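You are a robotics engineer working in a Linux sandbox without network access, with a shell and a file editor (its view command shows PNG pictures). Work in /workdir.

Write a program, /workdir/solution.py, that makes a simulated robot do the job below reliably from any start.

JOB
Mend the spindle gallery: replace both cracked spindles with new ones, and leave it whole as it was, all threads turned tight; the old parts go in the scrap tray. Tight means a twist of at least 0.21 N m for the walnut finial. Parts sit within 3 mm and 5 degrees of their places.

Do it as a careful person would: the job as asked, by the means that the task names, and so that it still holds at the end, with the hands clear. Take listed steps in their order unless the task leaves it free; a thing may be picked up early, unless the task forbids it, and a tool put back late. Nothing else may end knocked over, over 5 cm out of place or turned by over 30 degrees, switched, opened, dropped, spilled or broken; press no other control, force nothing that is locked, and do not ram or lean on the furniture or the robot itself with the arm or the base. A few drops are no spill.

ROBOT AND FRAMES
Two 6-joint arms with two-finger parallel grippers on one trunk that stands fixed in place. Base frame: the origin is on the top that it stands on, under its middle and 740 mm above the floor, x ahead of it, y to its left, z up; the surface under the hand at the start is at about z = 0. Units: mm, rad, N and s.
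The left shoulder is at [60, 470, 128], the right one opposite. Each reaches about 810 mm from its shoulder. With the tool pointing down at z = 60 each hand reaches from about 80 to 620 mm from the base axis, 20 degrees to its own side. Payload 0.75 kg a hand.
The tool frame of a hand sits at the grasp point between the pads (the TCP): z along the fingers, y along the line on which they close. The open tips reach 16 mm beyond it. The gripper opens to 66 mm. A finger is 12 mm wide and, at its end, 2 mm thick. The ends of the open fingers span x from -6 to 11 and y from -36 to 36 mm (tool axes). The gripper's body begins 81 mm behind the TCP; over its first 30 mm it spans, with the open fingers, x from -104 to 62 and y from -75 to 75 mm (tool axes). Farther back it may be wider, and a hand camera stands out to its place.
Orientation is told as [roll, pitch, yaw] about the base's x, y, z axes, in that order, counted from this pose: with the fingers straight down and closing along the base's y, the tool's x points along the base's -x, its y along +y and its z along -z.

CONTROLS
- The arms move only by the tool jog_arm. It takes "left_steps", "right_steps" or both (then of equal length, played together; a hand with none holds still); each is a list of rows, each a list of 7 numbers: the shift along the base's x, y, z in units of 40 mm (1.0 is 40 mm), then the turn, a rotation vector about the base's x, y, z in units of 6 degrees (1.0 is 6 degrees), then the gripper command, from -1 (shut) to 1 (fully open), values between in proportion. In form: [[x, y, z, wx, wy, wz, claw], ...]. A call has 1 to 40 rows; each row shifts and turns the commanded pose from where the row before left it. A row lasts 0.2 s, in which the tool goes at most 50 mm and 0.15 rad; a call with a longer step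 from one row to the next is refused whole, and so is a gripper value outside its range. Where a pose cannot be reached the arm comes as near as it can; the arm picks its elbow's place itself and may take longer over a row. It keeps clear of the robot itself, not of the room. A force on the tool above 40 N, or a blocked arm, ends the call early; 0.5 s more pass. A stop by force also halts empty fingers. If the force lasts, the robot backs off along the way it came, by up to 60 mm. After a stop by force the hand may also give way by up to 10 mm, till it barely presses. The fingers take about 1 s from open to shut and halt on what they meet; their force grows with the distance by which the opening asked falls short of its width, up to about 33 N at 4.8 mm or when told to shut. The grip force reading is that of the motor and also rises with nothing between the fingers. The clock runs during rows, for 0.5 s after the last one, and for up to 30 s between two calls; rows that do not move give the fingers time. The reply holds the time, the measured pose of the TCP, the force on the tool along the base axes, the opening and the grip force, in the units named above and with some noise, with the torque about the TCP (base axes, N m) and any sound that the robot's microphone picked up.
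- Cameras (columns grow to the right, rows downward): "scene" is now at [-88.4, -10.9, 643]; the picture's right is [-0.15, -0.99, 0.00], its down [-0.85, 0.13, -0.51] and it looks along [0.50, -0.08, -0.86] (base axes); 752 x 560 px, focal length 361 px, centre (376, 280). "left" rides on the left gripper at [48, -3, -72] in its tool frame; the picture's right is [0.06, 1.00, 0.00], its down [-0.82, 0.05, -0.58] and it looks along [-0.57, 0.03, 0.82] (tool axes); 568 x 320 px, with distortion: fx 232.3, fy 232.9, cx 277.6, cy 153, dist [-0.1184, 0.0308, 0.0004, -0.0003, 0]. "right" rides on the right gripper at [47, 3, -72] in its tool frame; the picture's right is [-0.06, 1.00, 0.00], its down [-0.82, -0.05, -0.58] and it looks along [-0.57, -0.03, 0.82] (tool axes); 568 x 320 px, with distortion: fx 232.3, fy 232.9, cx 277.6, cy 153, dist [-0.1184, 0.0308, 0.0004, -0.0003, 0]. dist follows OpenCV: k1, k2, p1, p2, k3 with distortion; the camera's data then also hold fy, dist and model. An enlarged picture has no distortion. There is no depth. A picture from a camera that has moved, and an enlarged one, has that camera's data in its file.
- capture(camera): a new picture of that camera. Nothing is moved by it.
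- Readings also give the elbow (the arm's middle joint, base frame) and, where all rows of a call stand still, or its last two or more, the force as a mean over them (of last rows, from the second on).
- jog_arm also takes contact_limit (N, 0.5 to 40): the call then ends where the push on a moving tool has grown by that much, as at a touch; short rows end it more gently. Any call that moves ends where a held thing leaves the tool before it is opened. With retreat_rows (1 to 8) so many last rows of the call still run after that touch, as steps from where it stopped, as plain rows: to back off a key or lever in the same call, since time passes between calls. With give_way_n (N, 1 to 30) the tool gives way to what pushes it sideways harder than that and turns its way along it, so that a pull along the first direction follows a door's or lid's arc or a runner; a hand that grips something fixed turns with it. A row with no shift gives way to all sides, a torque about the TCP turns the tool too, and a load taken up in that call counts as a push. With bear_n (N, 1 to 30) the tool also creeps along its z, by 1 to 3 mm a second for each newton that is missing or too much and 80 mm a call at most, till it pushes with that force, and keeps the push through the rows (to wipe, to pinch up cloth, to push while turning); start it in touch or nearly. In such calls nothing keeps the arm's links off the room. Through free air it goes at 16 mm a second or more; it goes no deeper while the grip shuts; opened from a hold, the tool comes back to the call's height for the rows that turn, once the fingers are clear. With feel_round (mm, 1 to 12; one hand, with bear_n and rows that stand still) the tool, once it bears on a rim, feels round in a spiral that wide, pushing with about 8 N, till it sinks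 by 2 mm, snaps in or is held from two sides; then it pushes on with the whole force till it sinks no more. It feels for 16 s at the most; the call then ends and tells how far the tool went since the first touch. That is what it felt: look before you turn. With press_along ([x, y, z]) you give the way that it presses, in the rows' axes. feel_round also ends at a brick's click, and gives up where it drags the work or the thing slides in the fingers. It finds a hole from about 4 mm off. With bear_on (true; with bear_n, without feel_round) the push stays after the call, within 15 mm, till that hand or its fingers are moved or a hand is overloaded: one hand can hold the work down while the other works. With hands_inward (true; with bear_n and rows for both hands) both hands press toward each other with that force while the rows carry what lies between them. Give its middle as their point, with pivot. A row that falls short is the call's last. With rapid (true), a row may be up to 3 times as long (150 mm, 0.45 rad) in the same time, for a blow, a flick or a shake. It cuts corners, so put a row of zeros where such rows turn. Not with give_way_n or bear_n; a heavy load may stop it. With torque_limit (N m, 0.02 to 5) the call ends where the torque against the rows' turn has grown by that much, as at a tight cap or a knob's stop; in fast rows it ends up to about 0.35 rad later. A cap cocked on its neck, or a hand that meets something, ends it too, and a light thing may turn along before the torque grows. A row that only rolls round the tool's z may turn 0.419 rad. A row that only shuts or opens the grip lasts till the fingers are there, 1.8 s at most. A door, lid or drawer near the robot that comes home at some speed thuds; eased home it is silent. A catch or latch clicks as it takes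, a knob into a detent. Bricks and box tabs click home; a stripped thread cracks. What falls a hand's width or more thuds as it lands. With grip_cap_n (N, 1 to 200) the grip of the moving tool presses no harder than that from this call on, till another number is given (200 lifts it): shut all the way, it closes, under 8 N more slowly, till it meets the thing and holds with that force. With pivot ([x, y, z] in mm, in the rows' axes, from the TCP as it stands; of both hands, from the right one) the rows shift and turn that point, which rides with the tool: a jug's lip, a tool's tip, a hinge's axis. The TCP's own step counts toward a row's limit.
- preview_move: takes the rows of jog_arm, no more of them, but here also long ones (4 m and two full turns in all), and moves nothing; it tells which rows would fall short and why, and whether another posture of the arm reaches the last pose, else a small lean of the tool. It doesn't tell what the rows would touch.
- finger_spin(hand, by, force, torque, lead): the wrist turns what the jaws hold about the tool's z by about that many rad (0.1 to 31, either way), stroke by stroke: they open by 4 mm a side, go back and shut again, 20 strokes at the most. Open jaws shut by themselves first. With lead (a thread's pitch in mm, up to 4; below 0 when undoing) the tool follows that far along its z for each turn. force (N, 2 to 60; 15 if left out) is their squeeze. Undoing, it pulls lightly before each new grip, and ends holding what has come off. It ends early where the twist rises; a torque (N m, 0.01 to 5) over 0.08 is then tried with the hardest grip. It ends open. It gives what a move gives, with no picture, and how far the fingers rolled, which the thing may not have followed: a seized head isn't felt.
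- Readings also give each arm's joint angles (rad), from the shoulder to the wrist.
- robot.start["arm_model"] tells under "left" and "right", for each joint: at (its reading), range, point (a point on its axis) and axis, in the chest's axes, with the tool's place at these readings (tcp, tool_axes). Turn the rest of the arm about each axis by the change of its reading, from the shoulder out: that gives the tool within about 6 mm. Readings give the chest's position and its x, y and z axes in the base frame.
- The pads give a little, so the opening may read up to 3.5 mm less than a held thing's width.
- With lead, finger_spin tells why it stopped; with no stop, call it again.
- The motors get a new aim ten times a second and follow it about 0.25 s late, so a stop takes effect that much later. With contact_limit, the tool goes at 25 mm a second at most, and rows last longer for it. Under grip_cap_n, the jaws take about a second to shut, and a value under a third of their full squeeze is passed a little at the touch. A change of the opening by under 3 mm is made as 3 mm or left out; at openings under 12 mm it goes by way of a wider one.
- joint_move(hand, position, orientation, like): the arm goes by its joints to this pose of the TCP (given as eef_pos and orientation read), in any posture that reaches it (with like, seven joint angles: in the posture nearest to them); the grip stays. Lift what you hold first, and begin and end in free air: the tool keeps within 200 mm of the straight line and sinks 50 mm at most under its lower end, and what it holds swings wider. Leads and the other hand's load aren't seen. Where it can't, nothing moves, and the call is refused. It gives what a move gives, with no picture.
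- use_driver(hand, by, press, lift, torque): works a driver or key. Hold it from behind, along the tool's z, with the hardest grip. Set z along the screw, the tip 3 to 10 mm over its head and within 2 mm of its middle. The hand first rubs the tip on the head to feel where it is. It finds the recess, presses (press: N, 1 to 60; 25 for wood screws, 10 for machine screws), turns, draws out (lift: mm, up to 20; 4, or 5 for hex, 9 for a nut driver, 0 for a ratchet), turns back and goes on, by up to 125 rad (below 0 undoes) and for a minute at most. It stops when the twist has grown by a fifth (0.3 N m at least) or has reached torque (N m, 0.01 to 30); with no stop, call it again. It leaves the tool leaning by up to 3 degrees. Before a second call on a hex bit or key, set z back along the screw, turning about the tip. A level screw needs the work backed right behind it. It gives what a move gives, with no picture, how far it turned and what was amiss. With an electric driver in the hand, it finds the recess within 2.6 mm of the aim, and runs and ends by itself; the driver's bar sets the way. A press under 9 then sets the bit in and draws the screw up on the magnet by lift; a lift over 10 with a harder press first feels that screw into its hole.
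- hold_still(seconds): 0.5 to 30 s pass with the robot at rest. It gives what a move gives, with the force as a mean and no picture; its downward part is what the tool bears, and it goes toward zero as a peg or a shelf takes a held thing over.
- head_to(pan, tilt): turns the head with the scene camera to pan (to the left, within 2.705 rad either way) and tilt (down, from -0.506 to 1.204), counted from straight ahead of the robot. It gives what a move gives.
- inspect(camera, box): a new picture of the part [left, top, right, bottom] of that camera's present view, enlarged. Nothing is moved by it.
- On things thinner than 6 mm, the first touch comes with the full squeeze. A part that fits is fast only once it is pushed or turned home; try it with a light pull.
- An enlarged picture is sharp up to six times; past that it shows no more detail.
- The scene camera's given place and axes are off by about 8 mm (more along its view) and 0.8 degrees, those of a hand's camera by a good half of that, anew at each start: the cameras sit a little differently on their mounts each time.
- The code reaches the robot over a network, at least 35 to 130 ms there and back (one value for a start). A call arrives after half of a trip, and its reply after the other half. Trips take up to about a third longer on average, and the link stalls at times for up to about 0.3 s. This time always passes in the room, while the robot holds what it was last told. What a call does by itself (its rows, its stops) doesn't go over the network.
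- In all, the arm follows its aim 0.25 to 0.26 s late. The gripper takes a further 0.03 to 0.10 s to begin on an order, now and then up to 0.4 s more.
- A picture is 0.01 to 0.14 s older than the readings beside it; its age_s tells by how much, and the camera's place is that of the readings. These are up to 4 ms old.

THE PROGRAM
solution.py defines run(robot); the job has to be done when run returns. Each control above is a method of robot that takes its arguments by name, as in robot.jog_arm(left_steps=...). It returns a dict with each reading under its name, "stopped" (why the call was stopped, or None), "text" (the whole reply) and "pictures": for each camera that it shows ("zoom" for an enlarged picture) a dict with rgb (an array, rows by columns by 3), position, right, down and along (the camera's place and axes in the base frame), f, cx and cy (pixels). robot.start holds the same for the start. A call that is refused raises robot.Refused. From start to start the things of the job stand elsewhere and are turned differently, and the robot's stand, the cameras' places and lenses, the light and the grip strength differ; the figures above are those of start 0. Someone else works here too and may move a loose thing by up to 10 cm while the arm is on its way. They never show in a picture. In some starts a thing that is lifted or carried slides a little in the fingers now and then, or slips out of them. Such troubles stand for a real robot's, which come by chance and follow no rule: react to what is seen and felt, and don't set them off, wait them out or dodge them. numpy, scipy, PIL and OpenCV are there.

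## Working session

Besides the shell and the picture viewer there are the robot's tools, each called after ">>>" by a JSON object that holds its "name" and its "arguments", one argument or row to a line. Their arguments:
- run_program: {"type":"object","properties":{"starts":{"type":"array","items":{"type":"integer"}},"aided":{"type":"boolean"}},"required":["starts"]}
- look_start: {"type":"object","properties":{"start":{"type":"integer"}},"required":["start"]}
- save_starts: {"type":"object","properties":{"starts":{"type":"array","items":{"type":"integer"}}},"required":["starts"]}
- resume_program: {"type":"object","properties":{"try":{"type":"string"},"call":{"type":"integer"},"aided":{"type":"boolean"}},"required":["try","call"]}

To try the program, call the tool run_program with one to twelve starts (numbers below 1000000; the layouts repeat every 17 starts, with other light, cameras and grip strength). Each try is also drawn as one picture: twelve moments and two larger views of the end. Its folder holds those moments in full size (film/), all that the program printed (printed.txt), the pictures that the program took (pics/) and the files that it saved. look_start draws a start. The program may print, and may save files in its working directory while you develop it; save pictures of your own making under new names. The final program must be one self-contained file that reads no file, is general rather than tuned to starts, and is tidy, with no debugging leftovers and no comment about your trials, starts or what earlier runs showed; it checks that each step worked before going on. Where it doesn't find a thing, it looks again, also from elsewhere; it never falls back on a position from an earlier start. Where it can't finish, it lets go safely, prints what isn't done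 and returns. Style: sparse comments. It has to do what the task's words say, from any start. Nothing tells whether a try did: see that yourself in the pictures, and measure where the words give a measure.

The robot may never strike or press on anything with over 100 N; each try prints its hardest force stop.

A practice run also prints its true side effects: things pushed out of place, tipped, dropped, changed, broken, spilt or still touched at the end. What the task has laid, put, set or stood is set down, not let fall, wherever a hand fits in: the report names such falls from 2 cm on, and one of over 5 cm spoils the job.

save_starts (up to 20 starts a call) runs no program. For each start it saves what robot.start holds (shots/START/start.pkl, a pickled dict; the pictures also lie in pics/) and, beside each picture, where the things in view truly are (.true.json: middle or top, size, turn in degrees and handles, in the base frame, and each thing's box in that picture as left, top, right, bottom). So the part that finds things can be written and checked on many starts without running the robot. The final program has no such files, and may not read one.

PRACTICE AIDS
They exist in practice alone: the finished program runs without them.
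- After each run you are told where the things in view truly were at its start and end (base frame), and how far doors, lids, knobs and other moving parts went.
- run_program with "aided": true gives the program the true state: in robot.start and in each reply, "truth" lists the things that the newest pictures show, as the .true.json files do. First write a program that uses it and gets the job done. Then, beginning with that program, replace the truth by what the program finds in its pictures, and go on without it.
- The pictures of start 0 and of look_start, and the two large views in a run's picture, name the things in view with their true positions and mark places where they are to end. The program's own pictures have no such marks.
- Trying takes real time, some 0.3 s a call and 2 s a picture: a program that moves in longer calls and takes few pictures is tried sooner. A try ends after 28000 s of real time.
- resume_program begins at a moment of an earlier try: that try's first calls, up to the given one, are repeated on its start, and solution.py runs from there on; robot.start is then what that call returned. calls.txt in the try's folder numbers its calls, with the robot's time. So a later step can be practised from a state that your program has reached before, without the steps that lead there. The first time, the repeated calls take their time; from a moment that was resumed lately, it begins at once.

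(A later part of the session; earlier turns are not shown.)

```bash
cd /workdir && cat src/d_find.py src/d2_seek.py
```

```text
# ---------------------------------------------------------------- the bench

class Bench:
    """What stands where, kept up to date by the cameras; and the arms' ways between those things."""

    def __init__(self, robot):
        self.robot, self.belief = robot, Belief()
        self.arms = self.left, self.right = [Arm(robot, side, self.belief) for side in ("left", "right")]
        self.head = Node("head")
        self.eye = Node("scene camera", parent=self.head)
        self.belief.loosen(self.eye, spread(9, 0.9, 0.9))
        self.stand = Node("stand", shapes=STAND)
        self.base = Node("gallery", shapes=BASE)
        self.rail = Node("handrail", pose(UP * RAIL_SEAT), RAIL, self.base)
        self.finial = Node("finial", pose(UP * RAIL_TOP), FINIAL, self.base, "walnut")
        self.spindles = {x: Node("spindle", pose((x, 0, BASE_TOP - TENON)), SPINDLE, self.base) for x in SLOTS}
        self.holder, self.tray = Node("holder", shapes=HOLDER), Node("scrap tray", shapes=TRAY, colour="red")
        self.leaflet = Node("leaflet", shapes=LEAFLET, colour="pale")
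        self.parts = [self.rail, self.finial, *self.spindles.values()]
        self.placed, self.strays = [self.stand], []
        self.chosen, self.shunned, self.badly_held = [], [], None

    def group(self, thing):
        """The thing with all that rides on it."""
        return [thing] + [p for p in self.parts if thing in p.chain()[1:]]

    def things(self):
        known = self.placed + [arm.hand for arm in self.arms]
        return self.placed + [p for p in self.parts if p.chain()[-1] in known and p not in self.placed]

    def forget(self, thing):
        self.placed, self.strays = ([t for t in things if t is not thing] for things in (self.placed, self.strays))

    def other(self, arm):
        return self.left if arm is self.right else self.right

    def held(self, arm):
        return [p for p in self.parts if p.parent is arm.hand]

    # ------------------------------------------------------------ seeing

    def view(self, arm=None, around=None, pic=None):
        """A picture from this hand's camera, or else the scene camera; enlarged around some points."""
        name, camera = (arm.side, arm.camera) if arm else ("scene", self.eye)
        if around is not None:
            whole = arm.whole if arm else self.whole
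            uv = whole.project(around)
            low, high = np.clip(uv.min(0), 0, whole.size), np.clip(uv.max(0), 0, whole.size)
            half = whole.size / 2 * np.clip(((high - low) / whole.size).max(), 1 / 6, 1)
            centre = np.clip((low + high) / 2, half, whole.size - half)
            box = [int(v) for v in np.r_[centre - half, centre + half].round()]
            pic = self.robot.inspect(camera=name, box=box)["pictures"]["zoom"]
            nominal = arm.read @ arm.lens if arm else self.head.T
            camera = Node("zoom", inv(nominal) @ camera_pose(pic), parent=camera)
        elif pic is None:
            pic = self.robot.capture(camera=name)["pictures"][name]
        view = View(pic, camera)
        if around is None and not arm:
            self.head.T, self.whole = camera_pose(pic), view
        for other in self.arms:
            if other is not arm:
                for P in other.parts():
                    view.cover_hull(P)
        for side in (1, -1) if arm else ():
            near, far = (view.project(apply(arm.hand.T, finger_corners(arm.width, side, n))) for n in (38, 60))
            out = unit(view.project(apply(arm.hand.T, [0, 60 * side, -10])) - view.project(apply(arm.hand.T, [0, 0, -10])))
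            down = unit(far[4] - near[3])
            view.cover(np.vstack([near[0] + 3000 * out + 600 * down, near[:4], far[4], far[4] + 3000 * down]))
        return view

    def fit(self, views, things, least=0.6, coarse=True):
        """Fit the things to the views; undo it, and give None, unless that share of their edges is found."""
        saved = self.belief.save()
        fit = Fit(self.belief, views, things, [t for t in self.things() if t is not self.stand], coarse)
        count, share = fit.support()
        if count >= 20 and share >= least:
            return fit
        self.belief.restore(saved)
        return None

    def find_fingers(self, arm, pic):
        """Measure where the hand's camera sits, from the fingertips in its picture."""
        arm.whole = View(pic, arm.camera)
        tips = Node("fingers", None, [Wire(finger_corners(arm.width, side)) for side in (1, -1)], arm.hand)
        return self.fit([arm.whole], [tips], 0.8)

    def best_fit(self, thing, views, poses, cov, least=0.6):
        """Try a loose thing in each of these poses, and keep the one that the views bear out best, if any."""
        start, old = self.belief.save(), thing.T
        best, best_score = None, 0.0
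        for T in poses:
            for _ in range(2):  # again from the place found, so that a poor guess does not bend the camera's pose
                thing.T = T
                self.belief.reset(thing, hinged(cov, -T[:3, :3] @ middle(thing)) if thing in self.parts else cov)
                fit = self.fit(views, self.group(thing), least)
                if not fit:
                    break
                found, uv, T = self.belief.save(), views[0].project(thing.at), thing.T
                self.belief.restore(start)
                T = pose(views[0].on_plane(uv, T[2, 3])[0], T[:3, :3])
            if fit:
                count, share = fit.support()
                whole = sum(len(Outline(view, self.group(thing)).P) for view in views)
                print("     guess", thing.name, thing.at, "%d %.2f %d" % (count, share, whole))  #D
                if count > 0.4 * whole and 2 * count - count / share > best_score:
                    best, best_score = found, 2 * count - count / share
                if count > 0.85 * whole and thing not in self.parts:
                    break
        self.belief.restore(start)
        thing.T = old
        if best:
            self.belief.restore(best)
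        return best is not None

    # ------------------------------------------------------------ moving

    def clearance(self, arm, q, width=None, ignore=(), other_arm=None):
        """Least distance of the arm, and of what it holds, from the bench and the things."""
        held = [top for part in self.held(arm) for top in self.group(part)]
        T = arm.forward(q + arm.error) @ inv(arm.hand.T)
        *parts, upper = [apply(T @ p.world, surface(p)) for p in held if p not in ignore] + arm.parts(q, width)
        P = np.vstack(parts + [upper])
        gap = P[:, 2].min() + (10 if ignore else 0)
        if other_arm is not None:
            gap = min(gap, cdist(P, other_arm).min() - 10)
        for thing in self.things():
            if thing not in held and thing not in ignore:
                near = P[:-len(upper)] if thing is self.stand else P[np.linalg.norm(P - thing.at, axis=1) < radius(thing) + min(gap, 60)]
                gap = min(gap, thing.distance(near).min(initial=np.inf))
        return min(gap, 60.0)

    def choose(self, arm, options, tool, width, ignore, rise=25.0, enough=10.0):
        """The first option whose tool pose is well within reach, has room and has not failed; else the next best."""
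        best, best_score = None, 0.0
        for option in options:
            T = tool(*option)
            q = arm.solve(T)
            spare = 0.0 if q is None or abs(q[5]) > 2.8 else min(arm.spare(T), arm.spare(shifted(T, UP * rise)))
            room = self.clearance(arm, q, width, ignore) if spare > max(4, 24 * best_score) else 0.0
            failed = any(np.linalg.norm(T[:3, 3] - S[:3, 3]) < 12 and np.trace(T[:3, :3].T @ S[:3, :3]) > 2.85 for S in self.shunned)
            score = min(room / enough, spare / 24, 1.0) * (0.5 if failed else 1.0)
            if room > 1 and score > best_score:
                best, best_score = option, score
            if best_score == 1:
                break
        if best is None:
            raise OutOfReach(f"the {arm.side} hand has no room or no reach there")
        self.chosen.append(tool(*best))
        return best

    def above(self, arm, T, height):
        """T raised by this height, leaning as much as the reach needs."""
        out = heading(arm.azimuth(T[:3, 3]))
        foot = ([(T @ part.T)[:3, 3] for part in self.held(arm)] + [T[:3, 3]])[0]
        for lean in np.arange(0, 40, 3) * DEG:
            for axis in (np.cross(out, UP), out, -out):
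                high = shifted(about(foot, axis * lean) @ T, UP * height)
                if arm.spare(high) > 8:
                    return high
        raise OutOfReach(f"the {arm.side} hand cannot get above {T[:3, 3].round()}")

    def lift(self, arm, height):
        steps = [shifted(arm.hand.T, UP * min(height, 28))]
        if height > 28:
            try:
                steps.append(self.above(arm, arm.hand.T, height))
            except OutOfReach:
                steps.append(shifted(arm.hand.T, UP * height))
        arm.move(*steps, step=3.0 if height < 50 else 6.0, learn=False)

    def route_gap(self, arm, route):
        """By how much a route through these joint readings keeps the wanted distance, or fails to."""
        path = np.vstack([np.linspace(a, b, int((np.abs(b - a) / [0.03, 0.03, 0.04, 0.08, 0.08, 0.12]).max()) + 2)
                          for a, b in zip(route, route[1:])])
        far = [np.abs(path - q) @ [400, 400, 300, 100, 150, 50] for q in (route[0], route[-1])]
        other = np.vstack(self.other(arm).parts())
        ends = [self.clearance(arm, q, other_arm=other) for q in (route[0], route[-1])]
        wanted = np.minimum(30, np.minimum(*(e - 2 + 0.15 * d for e, d in zip(ends, far))))
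        worst = np.inf
        for i in np.random.default_rng(0).permutation(len(path)):
            worst = min(worst, self.clearance(arm, path[i], other_arm=other) - wanted[i])
            if worst < -15:
                break
        return worst

    def travel(self, arm, T):
        """Take the hand to a pose in free air, over whatever is in the way."""
        goal = arm.solve(T)
        if goal is None:
            raise OutOfReach(f"the {arm.side} hand cannot reach {T[:3, 3].round()}")
        rng = np.random.default_rng(0)
        best, best_gap = None, -np.inf
        for n in range(60):
            route = [arm.q, goal]
            if n:
                rise = 0.12 * n if n < 4 else rng.uniform(0.05, 0.6)
                vias = [q + [0, -rise, 0.45 * rise, 0, 0, 0] + (n >= 4) * rng.normal(0, 0.12, 6) for q in route]
                for via, end in zip(vias, route):
                    backward = max(0.0, min(-BACKWARD_LIMIT, end[1]) - via[1])
                    via[[1, 2, 5]] = via[1] + backward, via[2] - backward, end[5]
                if min(arm.margin(q) for q in vias) < min(0, arm.margin(arm.q)):
                    continue
                route = [arm.q, *vias, goal]
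            gap = self.route_gap(arm, route)
            if gap > best_gap:
                best, best_gap = route, gap
            if gap >= 0:
                break
        if best_gap < -15:
            raise OutOfReach(f"the {arm.side} hand has no free way to {T[:3, 3].round()}")
        stopped = arm.swing(*best[1:])
        if stopped:
            raise (OutOfReach if "reach" in stopped else Trouble)(f"the {arm.side} arm was stopped on its way: {stopped}")
        arm.anchor()

    def park(self, *arms):
        for arm in arms:
            side = np.sign(arm.shoulder[1])
            T = tool_pose([320, 430 * side, 320], -0.2 * side)
            if np.linalg.norm(arm.hand.at - T[:3, 3]) > 30:
                self.travel(arm, T)


# ---------------------------------------------------------------- finding

LYING = pose(R=turn([0, np.pi / 2, 0]))
QUARTERS = np.array([(200, 250, 0), (200, -250, 0), (420, 150, 0), (420, -150, 0)], float)


class Finder(Bench):
    """Measuring things where they should be, and searching for them where they are not."""

    def __init__(self, robot):
        super().__init__(robot)
        self.first = self.plain = self.news = None
        self.bare = 0

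    def overview(self):
        """A picture of the whole bench, with what has changed since the first one and what has been seen bare."""
        self.plain = self.view()
        self.first = self.first or self.plain
        self.news = self.plain.changed(self.first)
        self.bare = np.maximum(self.bare, 255 * self.plain.tint("grey")).astype(np.uint8)

    def look(self, arm, thing, zoom=None, more=()):
        """Measure a thing, and what the hand holds, with the hand's camera."""
        views = [self.view(arm)] + ([] if zoom is None else [self.view(arm, zoom)]) + list(more)
        return self.measure(arm, thing, views)

    def measure(self, arm, thing, views):
        root, held = thing.chain()[-1], self.held(arm)
        things = [t for t in self.group(root) if t.shapes and t not in held] + held
        for wide in (False, True):
            saved = self.belief.save()
            if root in self.placed:
                self.belief.loosen(root, flat(4, 2) if wide else flat(0.3, 0.1))
            if wide:
                self.belief.loosen(arm.hand, np.eye(6) * 0.006 ** 2)
                for part in things:
                    if isinstance(part.parent, Hand):
                        self.belief.loosen(part, in_fingers(part, 4, 5, 0.5))
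            fit = self.fit(views, things, 0.5)
            fit and print("   agree", *["%s %d/%.2f" % (t.name[:4], *fit.support(t)) for t in [thing] + held])  #D
            if fit and fit.agrees(*self.group(thing)) and all(fit.agrees(t) for t in held):
                return fit
            self.belief.restore(saved)
        return None

    def find(self, arm, thing, zoom=None, more=()):
        if not self.look(arm, thing, zoom, more):
            raise Trouble(f"the {thing.name} is not where it was")

    def check_hold(self, arm, part, shift, tilt):
        """Measure how a part sits in the fingers, from the hand and from the side."""
        self.belief.loosen(part, in_fingers(part, shift, tilt, 0.5))
        self.find(arm, part, more=[self.view(around=self.surroundings(part))])

    def surroundings(self, part):
        return (apply(part.world, surface(part))[:, None] + grid((-25, 25), (-25, 25), [0.0])).reshape(-1, 3)

    def hover(self, P, height, swing=0.0, arms=None):
        """Bring a hand's camera to where it sees most of these points from that high. Gives the arm."""
        target = P.mean(0)
        things = [t for t in self.things() if t.distance(target[None])[0] > 0 and t is not self.stand]

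        def tool(arm, yaw, lean):
            T = tool_pose([0, 0, 0], yaw, lean)
            C = T @ arm.lens
            return shifted(T, target - C[:3, 3] + C[:3, 2] * height / C[2, 2])

        def unseen(option):
            C = tool(*option) @ option[0].lens
            uv = option[0].whole.pixel(apply(inv(C), P))
            return round(4 * (hidden(P, C[:3, 3], things) | ~option[0].whole.sees(uv, 25)).mean())

        def elbow_in_front(option):
            q = option[0].solve(tool(*option))
            return q is not None and q[1] > -BACKWARD_LIMIT

        for arm in arms or sorted(self.arms, key=lambda a: np.linalg.norm(a.shoulder - target) + 100 * len(self.held(a))):
            options = [(arm, yaw, lean * DEG) for yaw in turns(arm.azimuth(target) + swing, 30) for lean in (-15, 0, 15)]
            with contextlib.suppress(OutOfReach):
                option = self.choose(arm, filter(elbow_in_front, sorted(options, key=unseen)), tool, OPEN_WIDTH, (), 0, 30)
                self.park(self.other(arm))
                self.travel(arm, tool(*option))
                if not self.held(arm):
                    arm.grip(OPEN_WIDTH)
                return arm
        return None

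    def views_of(self, P):
        """Pictures of some points: from the scene camera, then from a hand on ever new sides."""
        self.park(*self.arms)
        yield self.view(around=P)
        for swing in (0.0, 1.5, -1.5):
            if arm := self.hover(P, 320, swing):
                yield self.view(arm)

    def may_be_new(self, P):
        """Whether the scene camera sees a change at these points since the work began, or cannot tell."""
        uv = self.plain.project(P)
        return (self.plain.read(self.news, uv) > 0.5) | ~self.plain.sees(uv) | hidden(P, self.eye.at, self.things()[1:])

    def guesses(self, thing, view, centres):
        """Poses in which a view may show a thing that stands on the bench, or a part that has fallen."""
        yaws = yaw_of(thing.T) + np.arange(-90, 90, 180 if thing is self.finial else 4) * DEG
        tint = view.tint(thing.colour)
        if thing is self.leaflet:
            centres, yaws = grid(np.arange(380, 760, 8.0), np.arange(-250, 250, 8.0), [0.0]), np.arange(-135, -45, 3) * DEG
        if thing not in self.parts:
            top = (300, 32, RAIL_TOP) if self.rail.parent is thing else (300, 44, BASE_TOP)
            patch = {self.base: rectangle(*top), self.holder: rectangle(184, 96, HOLDER_TOP),
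                     self.tray: rectangle(130, 190, 30), self.leaflet: LEAFLET_FACE}[thing]
            return sweep(view, patch, tint, [(yaw, centres, centres[:, 2]) for yaw in yaws])
        rests = {"handrail": [((300, 32, 18), pose()), ((300, 18, 32), rolled(self.rail, np.pi / 2))],
                 "spindle": [((96, 15, 9.5), LYING)], "finial": [((28, 28, 16.5), pose())]}[thing.name]
        heights, places = height_map([t for t in self.things() if t is not thing]), []
        centres = centres[view.sees(view.project(centres), -100)]
        for yaw in yaws:
            c, slope = resting(heights, centres, yaw, rests[0][0][0] * (thing is not self.finial))
            keep = c[:, 2] < 150
            keep[keep] = self.may_be_new(c[keep] + 12 * UP)
            places.append((yaw, c[keep], slope[keep]))
        poses = [T @ on_bench(thing, rest) for size, rest in rests for T in sweep(view, rectangle(*size), tint, places, 8)]
        return [way for T in poses[:4] for way in self.ways_up(thing, T)] if thing is self.finial else poses

    def ways_up(self, part, T):
        """The poses of a part that look much like this one."""
        if part is self.finial:
            ways = [pose()] + [pose(yaw=a) @ LYING for a in turns(0, 45)]
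            return [shifted(way, apply(T, middle(part))) @ pose(-middle(part)) for way in ways]
        return [T @ rolled(part, k * np.pi / 2) for k in range(4 if part is self.rail else 1)]

    def slack(self, thing):
        """How far a thing may be from a guess at its pose. A fallen part may lie on another one, or lean on it."""
        if thing not in self.parts:
            return flat(12, 4)
        return spread(8, 0, 15, 8) if thing is self.finial else spread(8, 6, 4, 8)

    def unexplained(self, view, thing):
        return view.without([t for t in self.things() if thing not in t.chain() and t is not self.stand])

    def examine(self, part):
        """Look at a stray part from close by, and settle which way up it lies. Tells whether it is there."""
        arm = self.hover(apply(part.world, surface(part)), 270 if part is self.rail else 190)
        views = [self.unexplained(self.view(a, self.surroundings(part)), part) for a in [arm] * bool(arm) + [None]]
        found = self.best_fit(part, views, self.ways_up(part, part.T), self.slack(part) / 3)
        say("   examined", part.name, found, apply(part.T, middle(part)), part.T[:3, 2], part.T[:3, 0]); truth(self.robot, part.name)  #D
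        return found

    def still_there(self, thing, view):
        saved = self.belief.save()
        self.belief.loosen(thing, flat(4, 2))
        if self.fit([view], self.group(thing), 0.7 if thing is self.tray else 0.8):
            return True
        self.belief.restore(saved)
        return False

    def locate(self, thing):
        """Find a loose thing: where it was, else near there, else anywhere on the bench. Tells whether it did."""
        last, known, small = thing.T, thing in self.placed, thing in self.parts
        centres = grid(np.arange(20, 640, 5.0), np.arange(-470, 470, 5.0), [0.0])
        centres = centres[np.min([np.linalg.norm(centres - arm.shoulder, axis=1) for arm in self.arms], axis=0) < 680]
        views = [] if small else [self.plain]
        if thing is not self.leaflet:
            square = grid((-170, 170), (-170, 170), [0.0])
            places = [thing.at * [1, 1, 0]] * (known or small) + list(QUARTERS)
            views = itertools.chain(views, *(self.views_of(p + square) for p in places))
        for view in views:
            thing.T = last
            if known and self.still_there(thing, view):
                return True
            if thing is self.tray:
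                self.parts = [p for p in self.parts if p.parent is not thing]
            view = self.unexplained(view, thing)
            fallen = [shifted(last, -UP * h) for h in np.arange(0, last[2, 3] + 8, 15.0)] * (known or small)
            if self.best_fit(thing, [view], fallen + self.guesses(thing, view, centres), self.slack(thing)):
                self.forget(thing)
                self.placed = self.placed + [thing]
                say("   located", thing.name, last[:3, 3], thing.at, "%.0f %.0f" % (yaw_of(last) / DEG, yaw_of(thing.T) / DEG)) if known or small else None  #D
                if not small or self.examine(thing):
                    self.strays = self.strays + [thing] * small
                    return True
                self.forget(thing)
                known = False
                centres = centres[np.linalg.norm((centres - apply(thing.T, middle(thing)))[:, :2], axis=1) > 25]
        thing.T = last
        return False
```

```bash
cd /workdir && cat src/e_hand.py
```

```text
# ---------------------------------------------------------------- handling

WEIGHT = {"finial": 0.15, "handrail": 1.2, "spindle": 0.15, "gallery": 4.6}
OPENING = {"finial": 55, "handrail": 55, "spindle": 36}
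PAD_MIDDLE, LOWEST_LEAN = 2.5, 36 * DEG


def grasp_at(p, yaw, lean=0.0, short=0.0):
    """The tool pose with the middle of the pads at p, or so much short of it."""
    return tool_pose(p, yaw, lean) @ pose([-PAD_MIDDLE, 0, -short])


def upright_at(in_hand, p, yaw):
    """The tool pose, with this yaw, that holds a round part upright at p."""
    back = inv(in_hand)
    return pose(p, yaw=yaw - tool_yaw(back)) @ back


def laid(part, in_hand):
    """The pose, over the origin, in which a part held that way is put down; and that in which it then rests."""
    tool = inv(in_hand)
    axis, lean = unit(np.cross(tool[:3, 2], -UP)), lean_of(tool)
    rest = np.pi / 2 * ((lean + 34 * DEG) // (np.pi / 2))
    down = np.clip(rest, lean - LOWEST_LEAN, lean + LOWEST_LEAN)
    return [on_bench(part, pose(R=turn(axis * angle))) for angle in (down, rest)]


class Handler(Finder):
    """Taking, passing on and putting down."""

    def settle(self, arm, thing, goal, tolerance):
        """Correct the hand till the camera sees it at the pose that goal() gives."""
        for _ in range(3):
            self.find(arm, thing)
            miss = arm.hand.at - goal()[:3, 3]
            arm.home(goal(), tolerance)
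            print("   miss", miss, arm.hand.at - goal()[:3, 3])  #D
            if np.linalg.norm(miss) < 3 * tolerance:
                break

    def reach_for(self, arm, thing, grasp, width, tolerance=1.0):
        """Come down on a thing from above; on a stray one along the fingers, which keeps it in the camera's view."""
        def start(height):
            return shifted(grasp(), -height * grasp()[:3, 2] * [1, 1, 0] * (thing in self.strays))

        self.park(self.other(arm))
        arm.grip(width)
        self.travel(arm, self.above(arm, start(100), 100))
        self.find(arm, thing)
        arm.home(self.above(arm, start(41), 41), 2.0, 12.0)
        self.find(arm, thing)
        arm.move(shifted(start(25), UP * 25), grasp(), step=5.0)
        self.settle(arm, thing, grasp, tolerance)

    def shut_on(self, arm, thing, size):
        width = arm.grip(0)
        if not size - 5 < width < size + 2:
            arm.grip(size + 18)
            raise Trouble(f"the fingers closed to {width:.0f} mm at the {thing.name}")

    def take(self, arm, part, G, size):
        """Pick up a part; G is the tool's pose in the part's frame, size the part's width there."""
        self.reach_for(arm, part, lambda: part.world @ G, OPENING[part.name], 0.7)
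        self.shut_on(arm, part, size)
        self.own(arm, part)
        self.lift(arm, 135 if part.name == "spindle" else 42)

    def own(self, arm, part):
        """From now on the part rides in this hand; a spindle counts its held end as its top."""
        root = part.chain()[-1]
        if root in self.placed:
            self.belief.loosen(root, flat(1, 0.5))
        part.attach(arm.hand)
        if part.name == "spindle" and inv(part.T)[2, 3] < 40:
            part.T = part.T @ rolled(part, np.pi)
        self.forget(part)
        self.badly_held = None
        self.belief.reset(part, in_fingers(part, 1.0, 1.5, 0.7 * (part is self.rail)))
        arm.load = WEIGHT[part.name]

    def let_go(self, arm, part, width, parent, T):
        arm.press(0)
        arm.grip(width)
        self.disown(arm, part, parent, T)

    def disown(self, arm, part, parent, T):
        part.parent, part.T, arm.load = parent, T, 0.0
        self.belief.fix(part)
        if parent is None:
            self.placed = self.placed + [part]
        self.belief.loosen(part.chain()[-1], flat(1.5, 0.7 * (part is not self.finial or parent is not None)))

    # ------------------------------------------------------------ from hand to hand

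    def meetings(self, giver, part, grasps):
        """Poses at which one hand can hold a part out to the other, each with the grasp that this one takes."""
        taker, mine = self.other(giver), inv(part.T)
        toward = unit(taker.shoulder - giver.shoulder)
        hand = apply(mine, np.vstack(hand_parts(round(giver.width))))
        ways = []
        for rank, G, size in grasps:
            apart = unit(mine[:3, 2] - G[:3, 2])
            if apart @ mine[:3, 2] > 0.5 and cdist(hand, apply(G, np.vstack(hand_parts(60)))).min() > 14:
                side = unit(np.cross(apart, mine[:3, 2] + 0.01 * mine[:3, 0]))
                R = np.array([toward, -UP, np.cross(UP, toward)]).T @ np.array([apart, np.cross(side, apart), side])
                for angle in turns(0, 20):
                    M = pose(R=turn(toward * angle) @ R) @ pose(-(mine[:3, 3] + G[:3, 3]) / 2)
                    tools = np.array([M @ mine, M @ G])
                    if tools[:, 2, 2].max() < 0.1:
                        ways.append((rank + (tools[:, 2, 2] + 0.3 * tools[:, 2, 0]).sum() / 2, M, G, size))
        for _, M, G, size in sorted(ways, key=lambda way: way[0])[:150]:
            for z, x, y in grid((240, 290, 400, 500), (250, 200, 320), (-40, 20, -100)):
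                T = shifted(M, (x, y, z))
                q = taker.solve(T @ G)
                if q is not None and abs(q[5]) < 2.8 and all(taker.spare(T @ G @ pose(-UP * d)) > 16 for d in (0, 80)):
                    yield T @ mine, G, size

    def hand_over(self, giver, part, grasps):
        taker = self.other(giver)
        self.park(taker)
        T, G, size = self.choose(giver, self.meetings(giver, part, grasps), lambda T, *_: T, giver.width, (), 0, 30)
        print("   meet", T[:3, 3], T[:3, 2], (T @ part.T @ G)[:3, 2], G[:3, 3], G[:3, 2])  #D

        def grasp(short=0.0):
            return part.world @ G @ pose(-UP * short)

        self.travel(giver, T)
        self.check_hold(giver, part, 2, 3)
        taker.grip(60)
        self.travel(taker, grasp(80))
        self.look(taker, part)
        taker.move(grasp(30))
        self.look(taker, part)
        taker.move(grasp(), step=5)
        self.settle(taker, part, grasp, 1.5)
        self.shut_on(taker, part, size)
        giver.load = 0.0
        self.own(taker, part)
        giver.grip(giver.width + 28)
        giver.move(giver.hand.T @ pose(-UP * 45), step=6)
        self.park(giver)

    # ------------------------------------------------------------ onto the bench

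    def free_spots(self, arms, part, reserved):
        """Places for a part on bare bench top within reach of these arms, the best first."""
        things = [t for t in self.placed if t is not part] + list(reserved)
        low, tall = room_map(things, 3), room_map(things, 78)
        long = part is self.rail
        foot = grid(np.linspace(-150, 150, 21), (-16, 16), [0.0]) if long else np.zeros((0, 3))
        foot = np.vstack([foot, grid((-20, 20), (-40, 0, 40), [0.0])])
        body = grid(np.linspace(-95, 95, 5), np.linspace(-75, 75, 5), [0.0])
        centres = grid(np.arange(70, 520, 10.0), np.arange(-400, 400, 10.0), [0.0])
        out = (centres[:, None] - [arm.shoulder for arm in arms])[..., :2]
        reach = np.linalg.norm(out, axis=2)
        ok = ((reach > 260) & (reach < 410 + 100 * len(arms)) & (out[..., 0] > reach * np.cos(INWARD_LIMIT - 0.08))).all(1)
        centres, stretch = centres[ok], np.maximum(reach[ok] - 510, 0).sum(1)
        found = []
        for yaw in np.arange(0, 180, 10 if long else 30) * DEG:
            P, Q = (centres[:, None] + apply(pose(yaw=yaw), points) for points in (foot, body))
            room = np.minimum(on_map(low, P).min(1), on_map(tall, Q).min(1) + 5)
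            uv = self.plain.project(np.hstack([P, Q]))
            bare = (self.plain.read(self.bare, uv) / 255 * self.plain.sees(uv)).mean(1)
            cost = 0.3 * np.linalg.norm(centres - self.base.at, axis=1) + stretch - 6 * np.minimum(room, 45) - 600 * bare
            found += [(c, p, yaw) for c, p, r, g in zip(cost, centres, room, bare) if r > 14 and g > 0.6]
        return [pose(p, yaw=yaw) for _, p, yaw in sorted(found, key=lambda f: f[0])[:400]]

    def spot_for(self, arm, part, in_hand, user, reserved=()):
        """Where an arm can lay down a part that it holds that way, for the user arm to take up later."""
        down, rest = laid(part, in_hand)
        spots = [spot @ pose(yaw=k * np.pi) for spot in self.free_spots({arm, user}, part, reserved) for k in (0, 1)]
        if part is self.finial and tilt_of(rest) > 1:  # its top toward the arm, so that the next grasp can stand it up
            spots = [spot for spot in spots if (spot @ rest)[:3, 2] @ heading(user.azimuth(spot[:3, 3])) < -0.6]
        return self.choose(arm, [(spot,) for spot in spots], lambda spot: spot @ down @ inv(in_hand), 55, [part], 25, 15)[0]

    def put_aside(self, arm, part, user, reserved=()):
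        self.park(self.other(arm))
        spot = self.spot_for(arm, part, part.T, user, reserved)
        print("   spot", spot[:3, 3], yaw_of(spot) / DEG)  #D
        self.travel(arm, self.above(arm, spot @ laid(part, part.T)[0] @ inv(part.T), 40))
        self.belief.loosen(part, in_fingers(part, 2, 2))
        self.find(arm, part)
        down, rest = laid(part, part.T)
        arm.home(shifted(spot @ down @ inv(part.T), UP * 18), 1.5)
        touched = arm.touch_down(35)
        print("   down", part.at)  #D
        if not touched or apply(part.world, surface(part))[:, 2].min() > 14:
            raise Trouble(f"the {part.name} does not come down on the bench")
        spot = part.world @ inv(down)
        self.let_go(arm, part, 54, None, pose(spot[:3, 3] * [1, 1, 0], yaw=yaw_of(spot)) @ rest)
        self.belief.loosen(arm.hand, np.diag([0, 0.006, 0.006, 0, 0, 0]) ** 2)
        self.lift(arm, 45)
        if arm is user and tilt_of(down) < 3 * DEG:
            return self.find(arm, part)
        self.strays = self.strays + [part]
        if not self.examine(part):
            raise Trouble(f"the {part.name} has not stayed where it was put")
```

```bash
cd /workdir && sed -n 1,340p src/f_job.py
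```

```text
# ---------------------------------------------------------------- the job

FINIAL_GRIP, RAIL_GRIP, COLLAR_GRIP = 22.5, 20.0, 104.0
LEANS = [a * DEG for a in (0, 10, 20, 30, -10)]
ROLL_LIMIT = 2.85
PITCH, SURELY_ON, THREAD_LENGTH = 1.25, 6.9, 7.5
TIGHT = 0.37  # N m as the motors read it, friction included
MOST_STEPS, MOST_TROUBLES = 90, 8


class Repair(Handler):
    def __init__(self, robot):
        super().__init__(robot)
        self.cracked, self.spares, self.stud_arm = [], [], self.left
        self.home = np.eye(4)
        self.in_doubt, self.tight, self.done = True, False, False
        for arm in self.arms:
            self.find_fingers(arm, robot.start["pictures"][arm.side])

    # ------------------------------------------------------------ what is where

    def back_off(self, arm):
        """Take the hand up and out of the way, with what it still holds."""
        for part in self.held(arm):
            if arm.width < 3:
                part.attach(None)
                self.belief.fix(part)
                arm.load = 0.0
                say("LOST", part.name, part.at, arm.hand.at)  #D
        if self.held(arm):
            self.unthread(arm)
        elif arm.claw == -1:
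            arm.press(0)
            arm.grip(arm.width + 20)
        if not self.held(arm) and self.clearance(arm, arm.q) < 20:
            arm.move(arm.hand.T @ pose(-UP * 45), step=5.0, learn=False)
        if arm.hand.at[2] < 250:
            self.lift(arm, 270 - arm.hand.at[2])

    def take_stock(self):
        """Clear the hands away and see afresh where everything is."""
        arms = sorted(self.arms, key=lambda a: len(self.held(a)))
        for arm in arms:
            self.back_off(arm)
        self.park(*arms)
        self.overview()
        before = self.base.T
        for thing in [self.base, self.holder, self.tray, self.leaflet] + [p for p in self.parts if p.parent is None]:
            if not self.locate(thing) and thing is not self.leaflet:
                raise Trouble(f"the {thing.name} is nowhere to be seen")
            if thing is self.base and np.linalg.norm(thing.at - before[:3, 3]) > 25:
                self.home = thing.T @ inv(before) @ self.home
        for part in self.strays:
            self.settle_stray(part)
        for arm in self.arms:
            for part in self.held(arm):
                self.check_hold(arm, part, 5, 12)
        self.in_doubt = False

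    def settle_stray(self, part):
        """A part that has come to rest in its right place needs no picking up."""
        at = apply(inv(self.base.world), part.at) - UP * RAIL_TOP
        inside = apply(inv(self.tray.world), apply(part.world, surface(part)))
        if part is self.finial and np.linalg.norm(at - UP * 6) < 6:
            part.attach(self.base, self.base.world @ pose(UP * (RAIL_TOP + at[2])))
            self.belief.reset(part, spread(0, 0, 0, 1.5))
            self.forget(part)
        elif part in self.cracked and (np.abs(inside.mean(0)) < [60, 90, 30]).all() and inside[:, 2].max() < 45:
            part.attach(self.tray)
            self.belief.reset(part, flat(3, 2))
            self.forget(part)

    def gallery_box(self):
        return apply(self.base.world, grid((-160, 160), (-50, 50), (0, 180)))

    def survey(self):
        """Measure the gallery, and find the two new spindles in their holder."""
        self.fit([self.view(around=self.gallery_box())], self.group(self.base))
        spares = [Node("spindle", pose((x, y, HOLDER_TOP - TENON)), SPINDLE, self.holder) for x, y in HOLDER_SLOTS]
        for view in self.views_of(apply(self.holder.world, grid((-100, 100), (-50, 50), (0, 130)))):
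            self.fit([view], [self.holder])
            shares = {}
            for spare in spares:
                outline = Outline(view, [spare])
                offset, clear = outline.search(view.project(outline.placed(outline.P)), 2.0)
                shares[spare] = ((np.abs(offset) < 2.0) & (clear > 0.25)).sum() / max(40, len(offset))
            print("   spares", np.array(list(shares.values())))  #D
            best = sorted(spares, key=shares.get)[-2:]
            if shares[best[0]] > 0.55:
                break
        else:
            raise Trouble("there are no two new spindles to be seen")
        self.spares, self.parts = best, self.parts + best
        self.fit([view], self.group(self.holder))
        arm = min(self.arms, key=lambda a: self.upright_reach(a, self.base.at))
        self.stud_arm = self.other(arm)
        if self.hover(self.gallery_box(), 250, arms=[arm]):
            self.look(arm, self.base)

    def find_cracked(self):
        """The two spindles that are greyer than the others."""
        for view in self.views_of(self.gallery_box()):
            self.fit([view], self.group(self.base))
            warmth = {}
            for spindle in self.spindles.values():
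                P = apply(spindle.world, grid((-3, 0, 3), (-3, 0, 3), np.arange(30, 112, 6.0)))
                uv = view.project(P)
                seen = view.sees(uv) & ~hidden(P, view.camera.at, [t for t in self.group(self.base) if t is not spindle])
                if seen.sum() > 10:
                    r, _, b = view.read(view.smooth, uv[seen]).T + 4
                    warmth[spindle] = np.median(np.log(r / b))
            print("   warmth", np.array(list(warmth.values())))  #D
            order = sorted(warmth, key=warmth.get)
            if len(order) > 3 and np.argmax(np.diff([warmth[s] for s in order])) == 1:
                self.cracked = order[:2]
                for spindle in self.cracked:
                    spindle.colour = "weathered"
                return
        raise Trouble("the cracked spindles cannot be told from the sound ones")

    def check_result(self):
        for view in self.views_of(self.gallery_box()):
            fit = self.fit([view], self.group(self.base))
            if fit and all(fit.agrees(part) for part in self.group(self.base)):
                self.done = True
                return self.park(*self.arms)
        raise Trouble("the gallery does not look whole")

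    # ------------------------------------------------------------ the gallery

    def upright_reach(self, arm, p):
        """By how many mm the arm can work upright over the place p."""
        out = (p - arm.shoulder)[..., :2]
        reach = np.linalg.norm(out, axis=-1)
        inward = np.arccos(out[..., 0] / reach) - arm.error[0]
        return np.minimum(np.minimum(533 - reach, reach - 230), (INWARD_LIMIT - 0.015 - inward) * reach)

    def spare_reach(self, arm, shift=0.0):
        """By how many mm the work on a gallery shifted that way is within reach, with this arm at the stud."""
        slots = [x for x in SLOTS if self.spindles[x] in self.cracked and not self.swapped()]
        return np.min([self.upright_reach(arm, self.base.at + shift)] +
                      [self.upright_reach(self.left, self.slot(x) + shift) + 110 for x in slots], axis=0)

    def carry_gallery(self, arm, shift, swing=0.0):
        """Take the whole gallery by its finial, or else its stud, and set it down a little further on."""
        base = self.base
        top, size = (UP * (RAIL_TOP + FINIAL_GRIP), 33) if self.finial.parent is base else (UP * (STUD_TOP + 8), 8)

        def grasp(yaw, lean):
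            return grasp_at(base.at + top, yaw, lean, 8 * np.sin(lean))

        options = ((yaw, lean * DEG) for lean in (0, 8, 16, 24, 32) for yaw in turns(arm.azimuth(base.at))
                   if arm.spare(shifted(grasp(yaw + swing, lean * DEG), shift + UP * 25)) > 8)
        option = self.choose(arm, options, grasp, size + 22, [self.finial, base], 25, 1.5)
        self.reach_for(arm, base, lambda: grasp(*option), size + 22)
        self.shut_on(arm, base, size)
        start = arm.hand.T
        end = shifted(about(base.at, UP * swing) @ start, shift)
        try:
            arm.load = WEIGHT[base.name]
            arm.move(shifted(start, UP * 10), step=2.0, learn=False)
            arm.move(shifted(end, UP * 10), step=4.0, learn=False)
            arm.move(end, step=1.5, learn=False)
        finally:
            arm.load = 0.0
            moved = arm.hand.T @ inv(start) @ shifted(base.T, top)
            base.T = pose(moved[:3, 3] * [1, 1, 0], yaw=yaw_of(moved))
            self.belief.loosen(base, flat(4, 3))
        arm.move(shifted(end, -UP * 2), step=1.5, learn=False)
        arm.grip(size + 25)
        self.lift(arm, 45)
        self.find(arm, base)
        print("   carried", shift, base.at, yaw_of(base.T) / DEG)  #D

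    def free_shifts(self, shifts, swing=0.0):
        """Those of these shifts that take the gallery past everything else."""
        room = room_map([t for t in self.placed if t is not self.base], 3)
        outline = np.vstack([grid(np.linspace(-150, 150, 16), (-22, 22), [0.0]), grid((-126, -98, 98, 126), (-48, 48), [0.0])])
        gaps = [on_map(room, apply(self.base.world @ pose(yaw=k * swing), outline) + k * shifts[:, None]).min(1)
                for k in (0, 0.25, 0.5, 0.75, 1)]
        return shifts[np.min(gaps, axis=0) >= np.minimum(20, gaps[0] - 2)]

    def bring_within_reach(self):
        shifts = self.free_shifts(grid(np.arange(-160, 161, 5.0), np.arange(-160, 161, 5.0), [0.0]))
        arms = self.arms if self.finial.parent is self.base else [self.stud_arm]
        ways = [(shift, arm) for arm in arms for shift in shifts[self.spare_reach(arm, shifts) > 25]]
        if not ways:
            raise Trouble("the gallery cannot be brought within reach")
        shift, self.stud_arm = min(ways, key=lambda way: np.linalg.norm(way[0]))
        if shift.any():
            self.carry_gallery(self.stud_arm, shift)

    def way_home(self):
        return self.home[:3, 3] - self.base.at, wrap(yaw_of(self.home) - yaw_of(self.base.T))

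    def put_back(self):
        shift, swing = self.way_home()
        shifts = self.free_shifts(shift * np.linspace(0.85, 0.25, 7)[:, None], swing)
        if not len(shifts):
            raise Trouble("the gallery's way back is not free")
        self.carry_gallery(self.stud_arm, shifts[0], swing)

    # ------------------------------------------------------------ the finial

    def finial_grasp(self, arm, twist, offset=0.0):
        T = tool_pose(self.finial.at + UP * FINIAL_GRIP, arm.azimuth(self.finial.at))
        q = arm.solve(T)
        if q is None:
            raise OutOfReach("the finial is out of reach")
        return T @ pose(yaw=twist - arm.spin * q[5]) @ pose([-offset, 0, 0])

    def finial_height(self):
        return apply(inv(self.base.world), self.finial.at)[2] - RAIL_TOP

    def regrip(self, arm, twist, offset=0.0):
        """Take the finial on its stud afresh, with the wrist at this angle."""
        if np.linalg.norm(arm.hand.at - self.finial.at - UP * FINIAL_GRIP) > 12:
            self.reach_for(arm, self.finial, lambda: self.finial_grasp(arm, 0.0, offset), 55)
        elif arm.claw == -1:
            arm.press(0)
            arm.grip(52)
        if abs(twist - arm.twist) > 0.05:
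            arm.roll(twist - arm.twist, 0.4)
        self.belief.loosen(self.finial, spread(0, 0, 0, 0.1))
        self.belief.loosen(self.base, flat(1.0, 1.0))
        self.settle(arm, self.finial, lambda: self.finial_grasp(arm, twist, offset), 0.8)
        self.shut_on(arm, self.finial, 33)

    def stroke(self, arm, angle, step, torque, force=3.5):
        """Turn the finial on its stud, bearing down so that the gallery stays put."""
        arm.press(force)
        before = arm.twist
        stopped = arm.roll(angle, step, torque_limit=torque)
        self.finial.T = shifted(self.finial.T, UP * PITCH * (before - arm.twist) / (2 * np.pi))
        print("   stroke %.2f" % self.finial_height(), self.base.at, "%.1f" % (yaw_of(self.base.T) / DEG), arm.torque, "%.2f" % arm.twist)  #D
        return stopped

    def comes_off(self, arm):
        """Pull a little, and see whether the finial leaves the gallery behind."""
        finial, base = self.finial, self.base
        arm.press(0)
        self.belief.loosen(finial, spread(0, 0, 0, 0.5))
        self.belief.loosen(base, flat(1.0, 1.0))
        self.find(arm, base)
        before, start, saved = self.finial_height(), arm.hand.T, self.belief.save()
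        self.own(arm, finial)
        self.lift(arm, 8)
        rise = arm.hand.at[2] - start[2, 3]
        base.T = shifted(base.T, UP * rise / 2)
        self.belief.loosen(base, spread(1, 0.5, 1, 4))
        self.belief.loosen(finial, spread(0, 0, 0, 2))
        seen = self.look(arm, base)
        print("   pull", before, self.finial_height(), rise, base.at)  #D
        if seen and self.finial_height() > before + 3 and base.at[2] < 2:
            base.T = pose(base.at * [1, 1, 0], yaw=yaw_of(base.T))
            self.belief.reset(base, flat(1.5, 0.5))
            return True
        arm.load = 0.0
        arm.move(shifted(start, -UP * 4), step=2.0, learn=False)
        self.belief.restore(saved)
        return False

    def unscrew(self):
        arm = self.stud_arm
        self.regrip(arm, 0.0, PAD_MIDDLE)
        self.stroke(arm, -1.0, 0.05, 0.6, 5)
        for _ in range(16):
            self.regrip(arm, ROLL_LIMIT)
            height = self.finial_height()
            last = height > SURELY_ON - 0.3
            angle = ROLL_LIMIT + arm.twist
            self.stroke(arm, -(angle if last else min(angle, (SURELY_ON - height) / PITCH * 2 * np.pi)), 0.3, 0.2)
            if last and self.comes_off(arm):
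                return self.lift(arm, 20)
        raise Trouble("the finial does not come off")

    def set_finial_aside(self, arm):
        """Stand it on the bench, leaving room for the handrail."""
        rail, user, reserved = self.rail, self.stud_arm, []
        if rail.parent is self.base and not self.swapped():
            reserved = [Node(rail.name, self.spot_for(user, rail, inv(grasp_at(UP * RAIL_GRIP, 0.0)), user), RAIL)]
        self.put_aside(arm, self.finial, user, reserved)

    def lower_in(self, arm, part, seat, over, top, watch, depth=5.0, then=None):
        """Lower a held part past the height at which it meets its seat. over(h) holds it h above the seat."""
        lead = np.zeros(3)

        def offset():
            return part.at - apply(self.base.world, seat)

        for attempt in range(8):
            for _ in range(3):
                arm.home(shifted(over(top + 2.5), lead), 0.45)
                watch()
                if np.hypot(*(offset() - lead)[:2]) < 0.6 and abs(offset()[2] - top - 2.5) < 1.5:
                    break
            before = offset()  #D
            arm.move(shifted(over(top - depth), lead), step=1.2, learn=False)
            if then:
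                then(attempt)
            self.belief.loosen(part, in_fingers(part, 0.5, 0.7, 0.2))
            watch()
            miss = offset() * [1, 1, 0]
            print("   lower", part.name, top, attempt, before, offset(), "tilt %.1f" % (tilt_of(part.world) / DEG))  #D
            if offset()[2] < top - 1.8:
                return
            lead = lead - 0.6 * miss if np.linalg.norm(miss - lead) > 1 else 1.3 * heading(2.4 * attempt)
            self.unthread(arm)
            arm.move(shifted(arm.hand.T, UP * 4), step=2.0, learn=False)
        raise Trouble(f"the {part.name} does not go in")

    def unthread(self, arm):
        """Turn back a held finial that may have caught the thread."""
        stud = apply(self.base.world, UP * STUD_TOP)
        if self.finial in self.held(arm) and np.linalg.norm(self.finial.at - stud) < 8 and arm.twist > 0:
            arm.roll(-ROLL_LIMIT - arm.twist, 0.3, torque_limit=0.3)

    def start_thread(self, arm):
        part = self.finial

        def over(height):
            p = apply(self.base.world, UP * (RAIL_TOP + height))
            q = arm.solve(upright_at(part.T, p, arm.azimuth(p)))
            if q is None:
                raise OutOfReach("the stud is out of reach")
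            return upright_at(part.T, p, arm.azimuth(p) + ROLL_LIMIT + arm.spin * q[5])

        def first_turn(attempt):
            arm.press(min(4.0 + 2 * attempt, 9))
            arm.roll(ROLL_LIMIT - arm.twist, 0.2, torque_limit=0.2)

        self.park(self.other(arm))
        self.travel(arm, self.above(arm, over(10) @ pose([-30, 0, 0]), 40))
        self.belief.loosen(part, in_fingers(part, 1.5, 2))
        self.find(arm, self.base)
        if not self.well_held(part):
            return
        arm.move(self.above(arm, over(10), 15), over(16))
```

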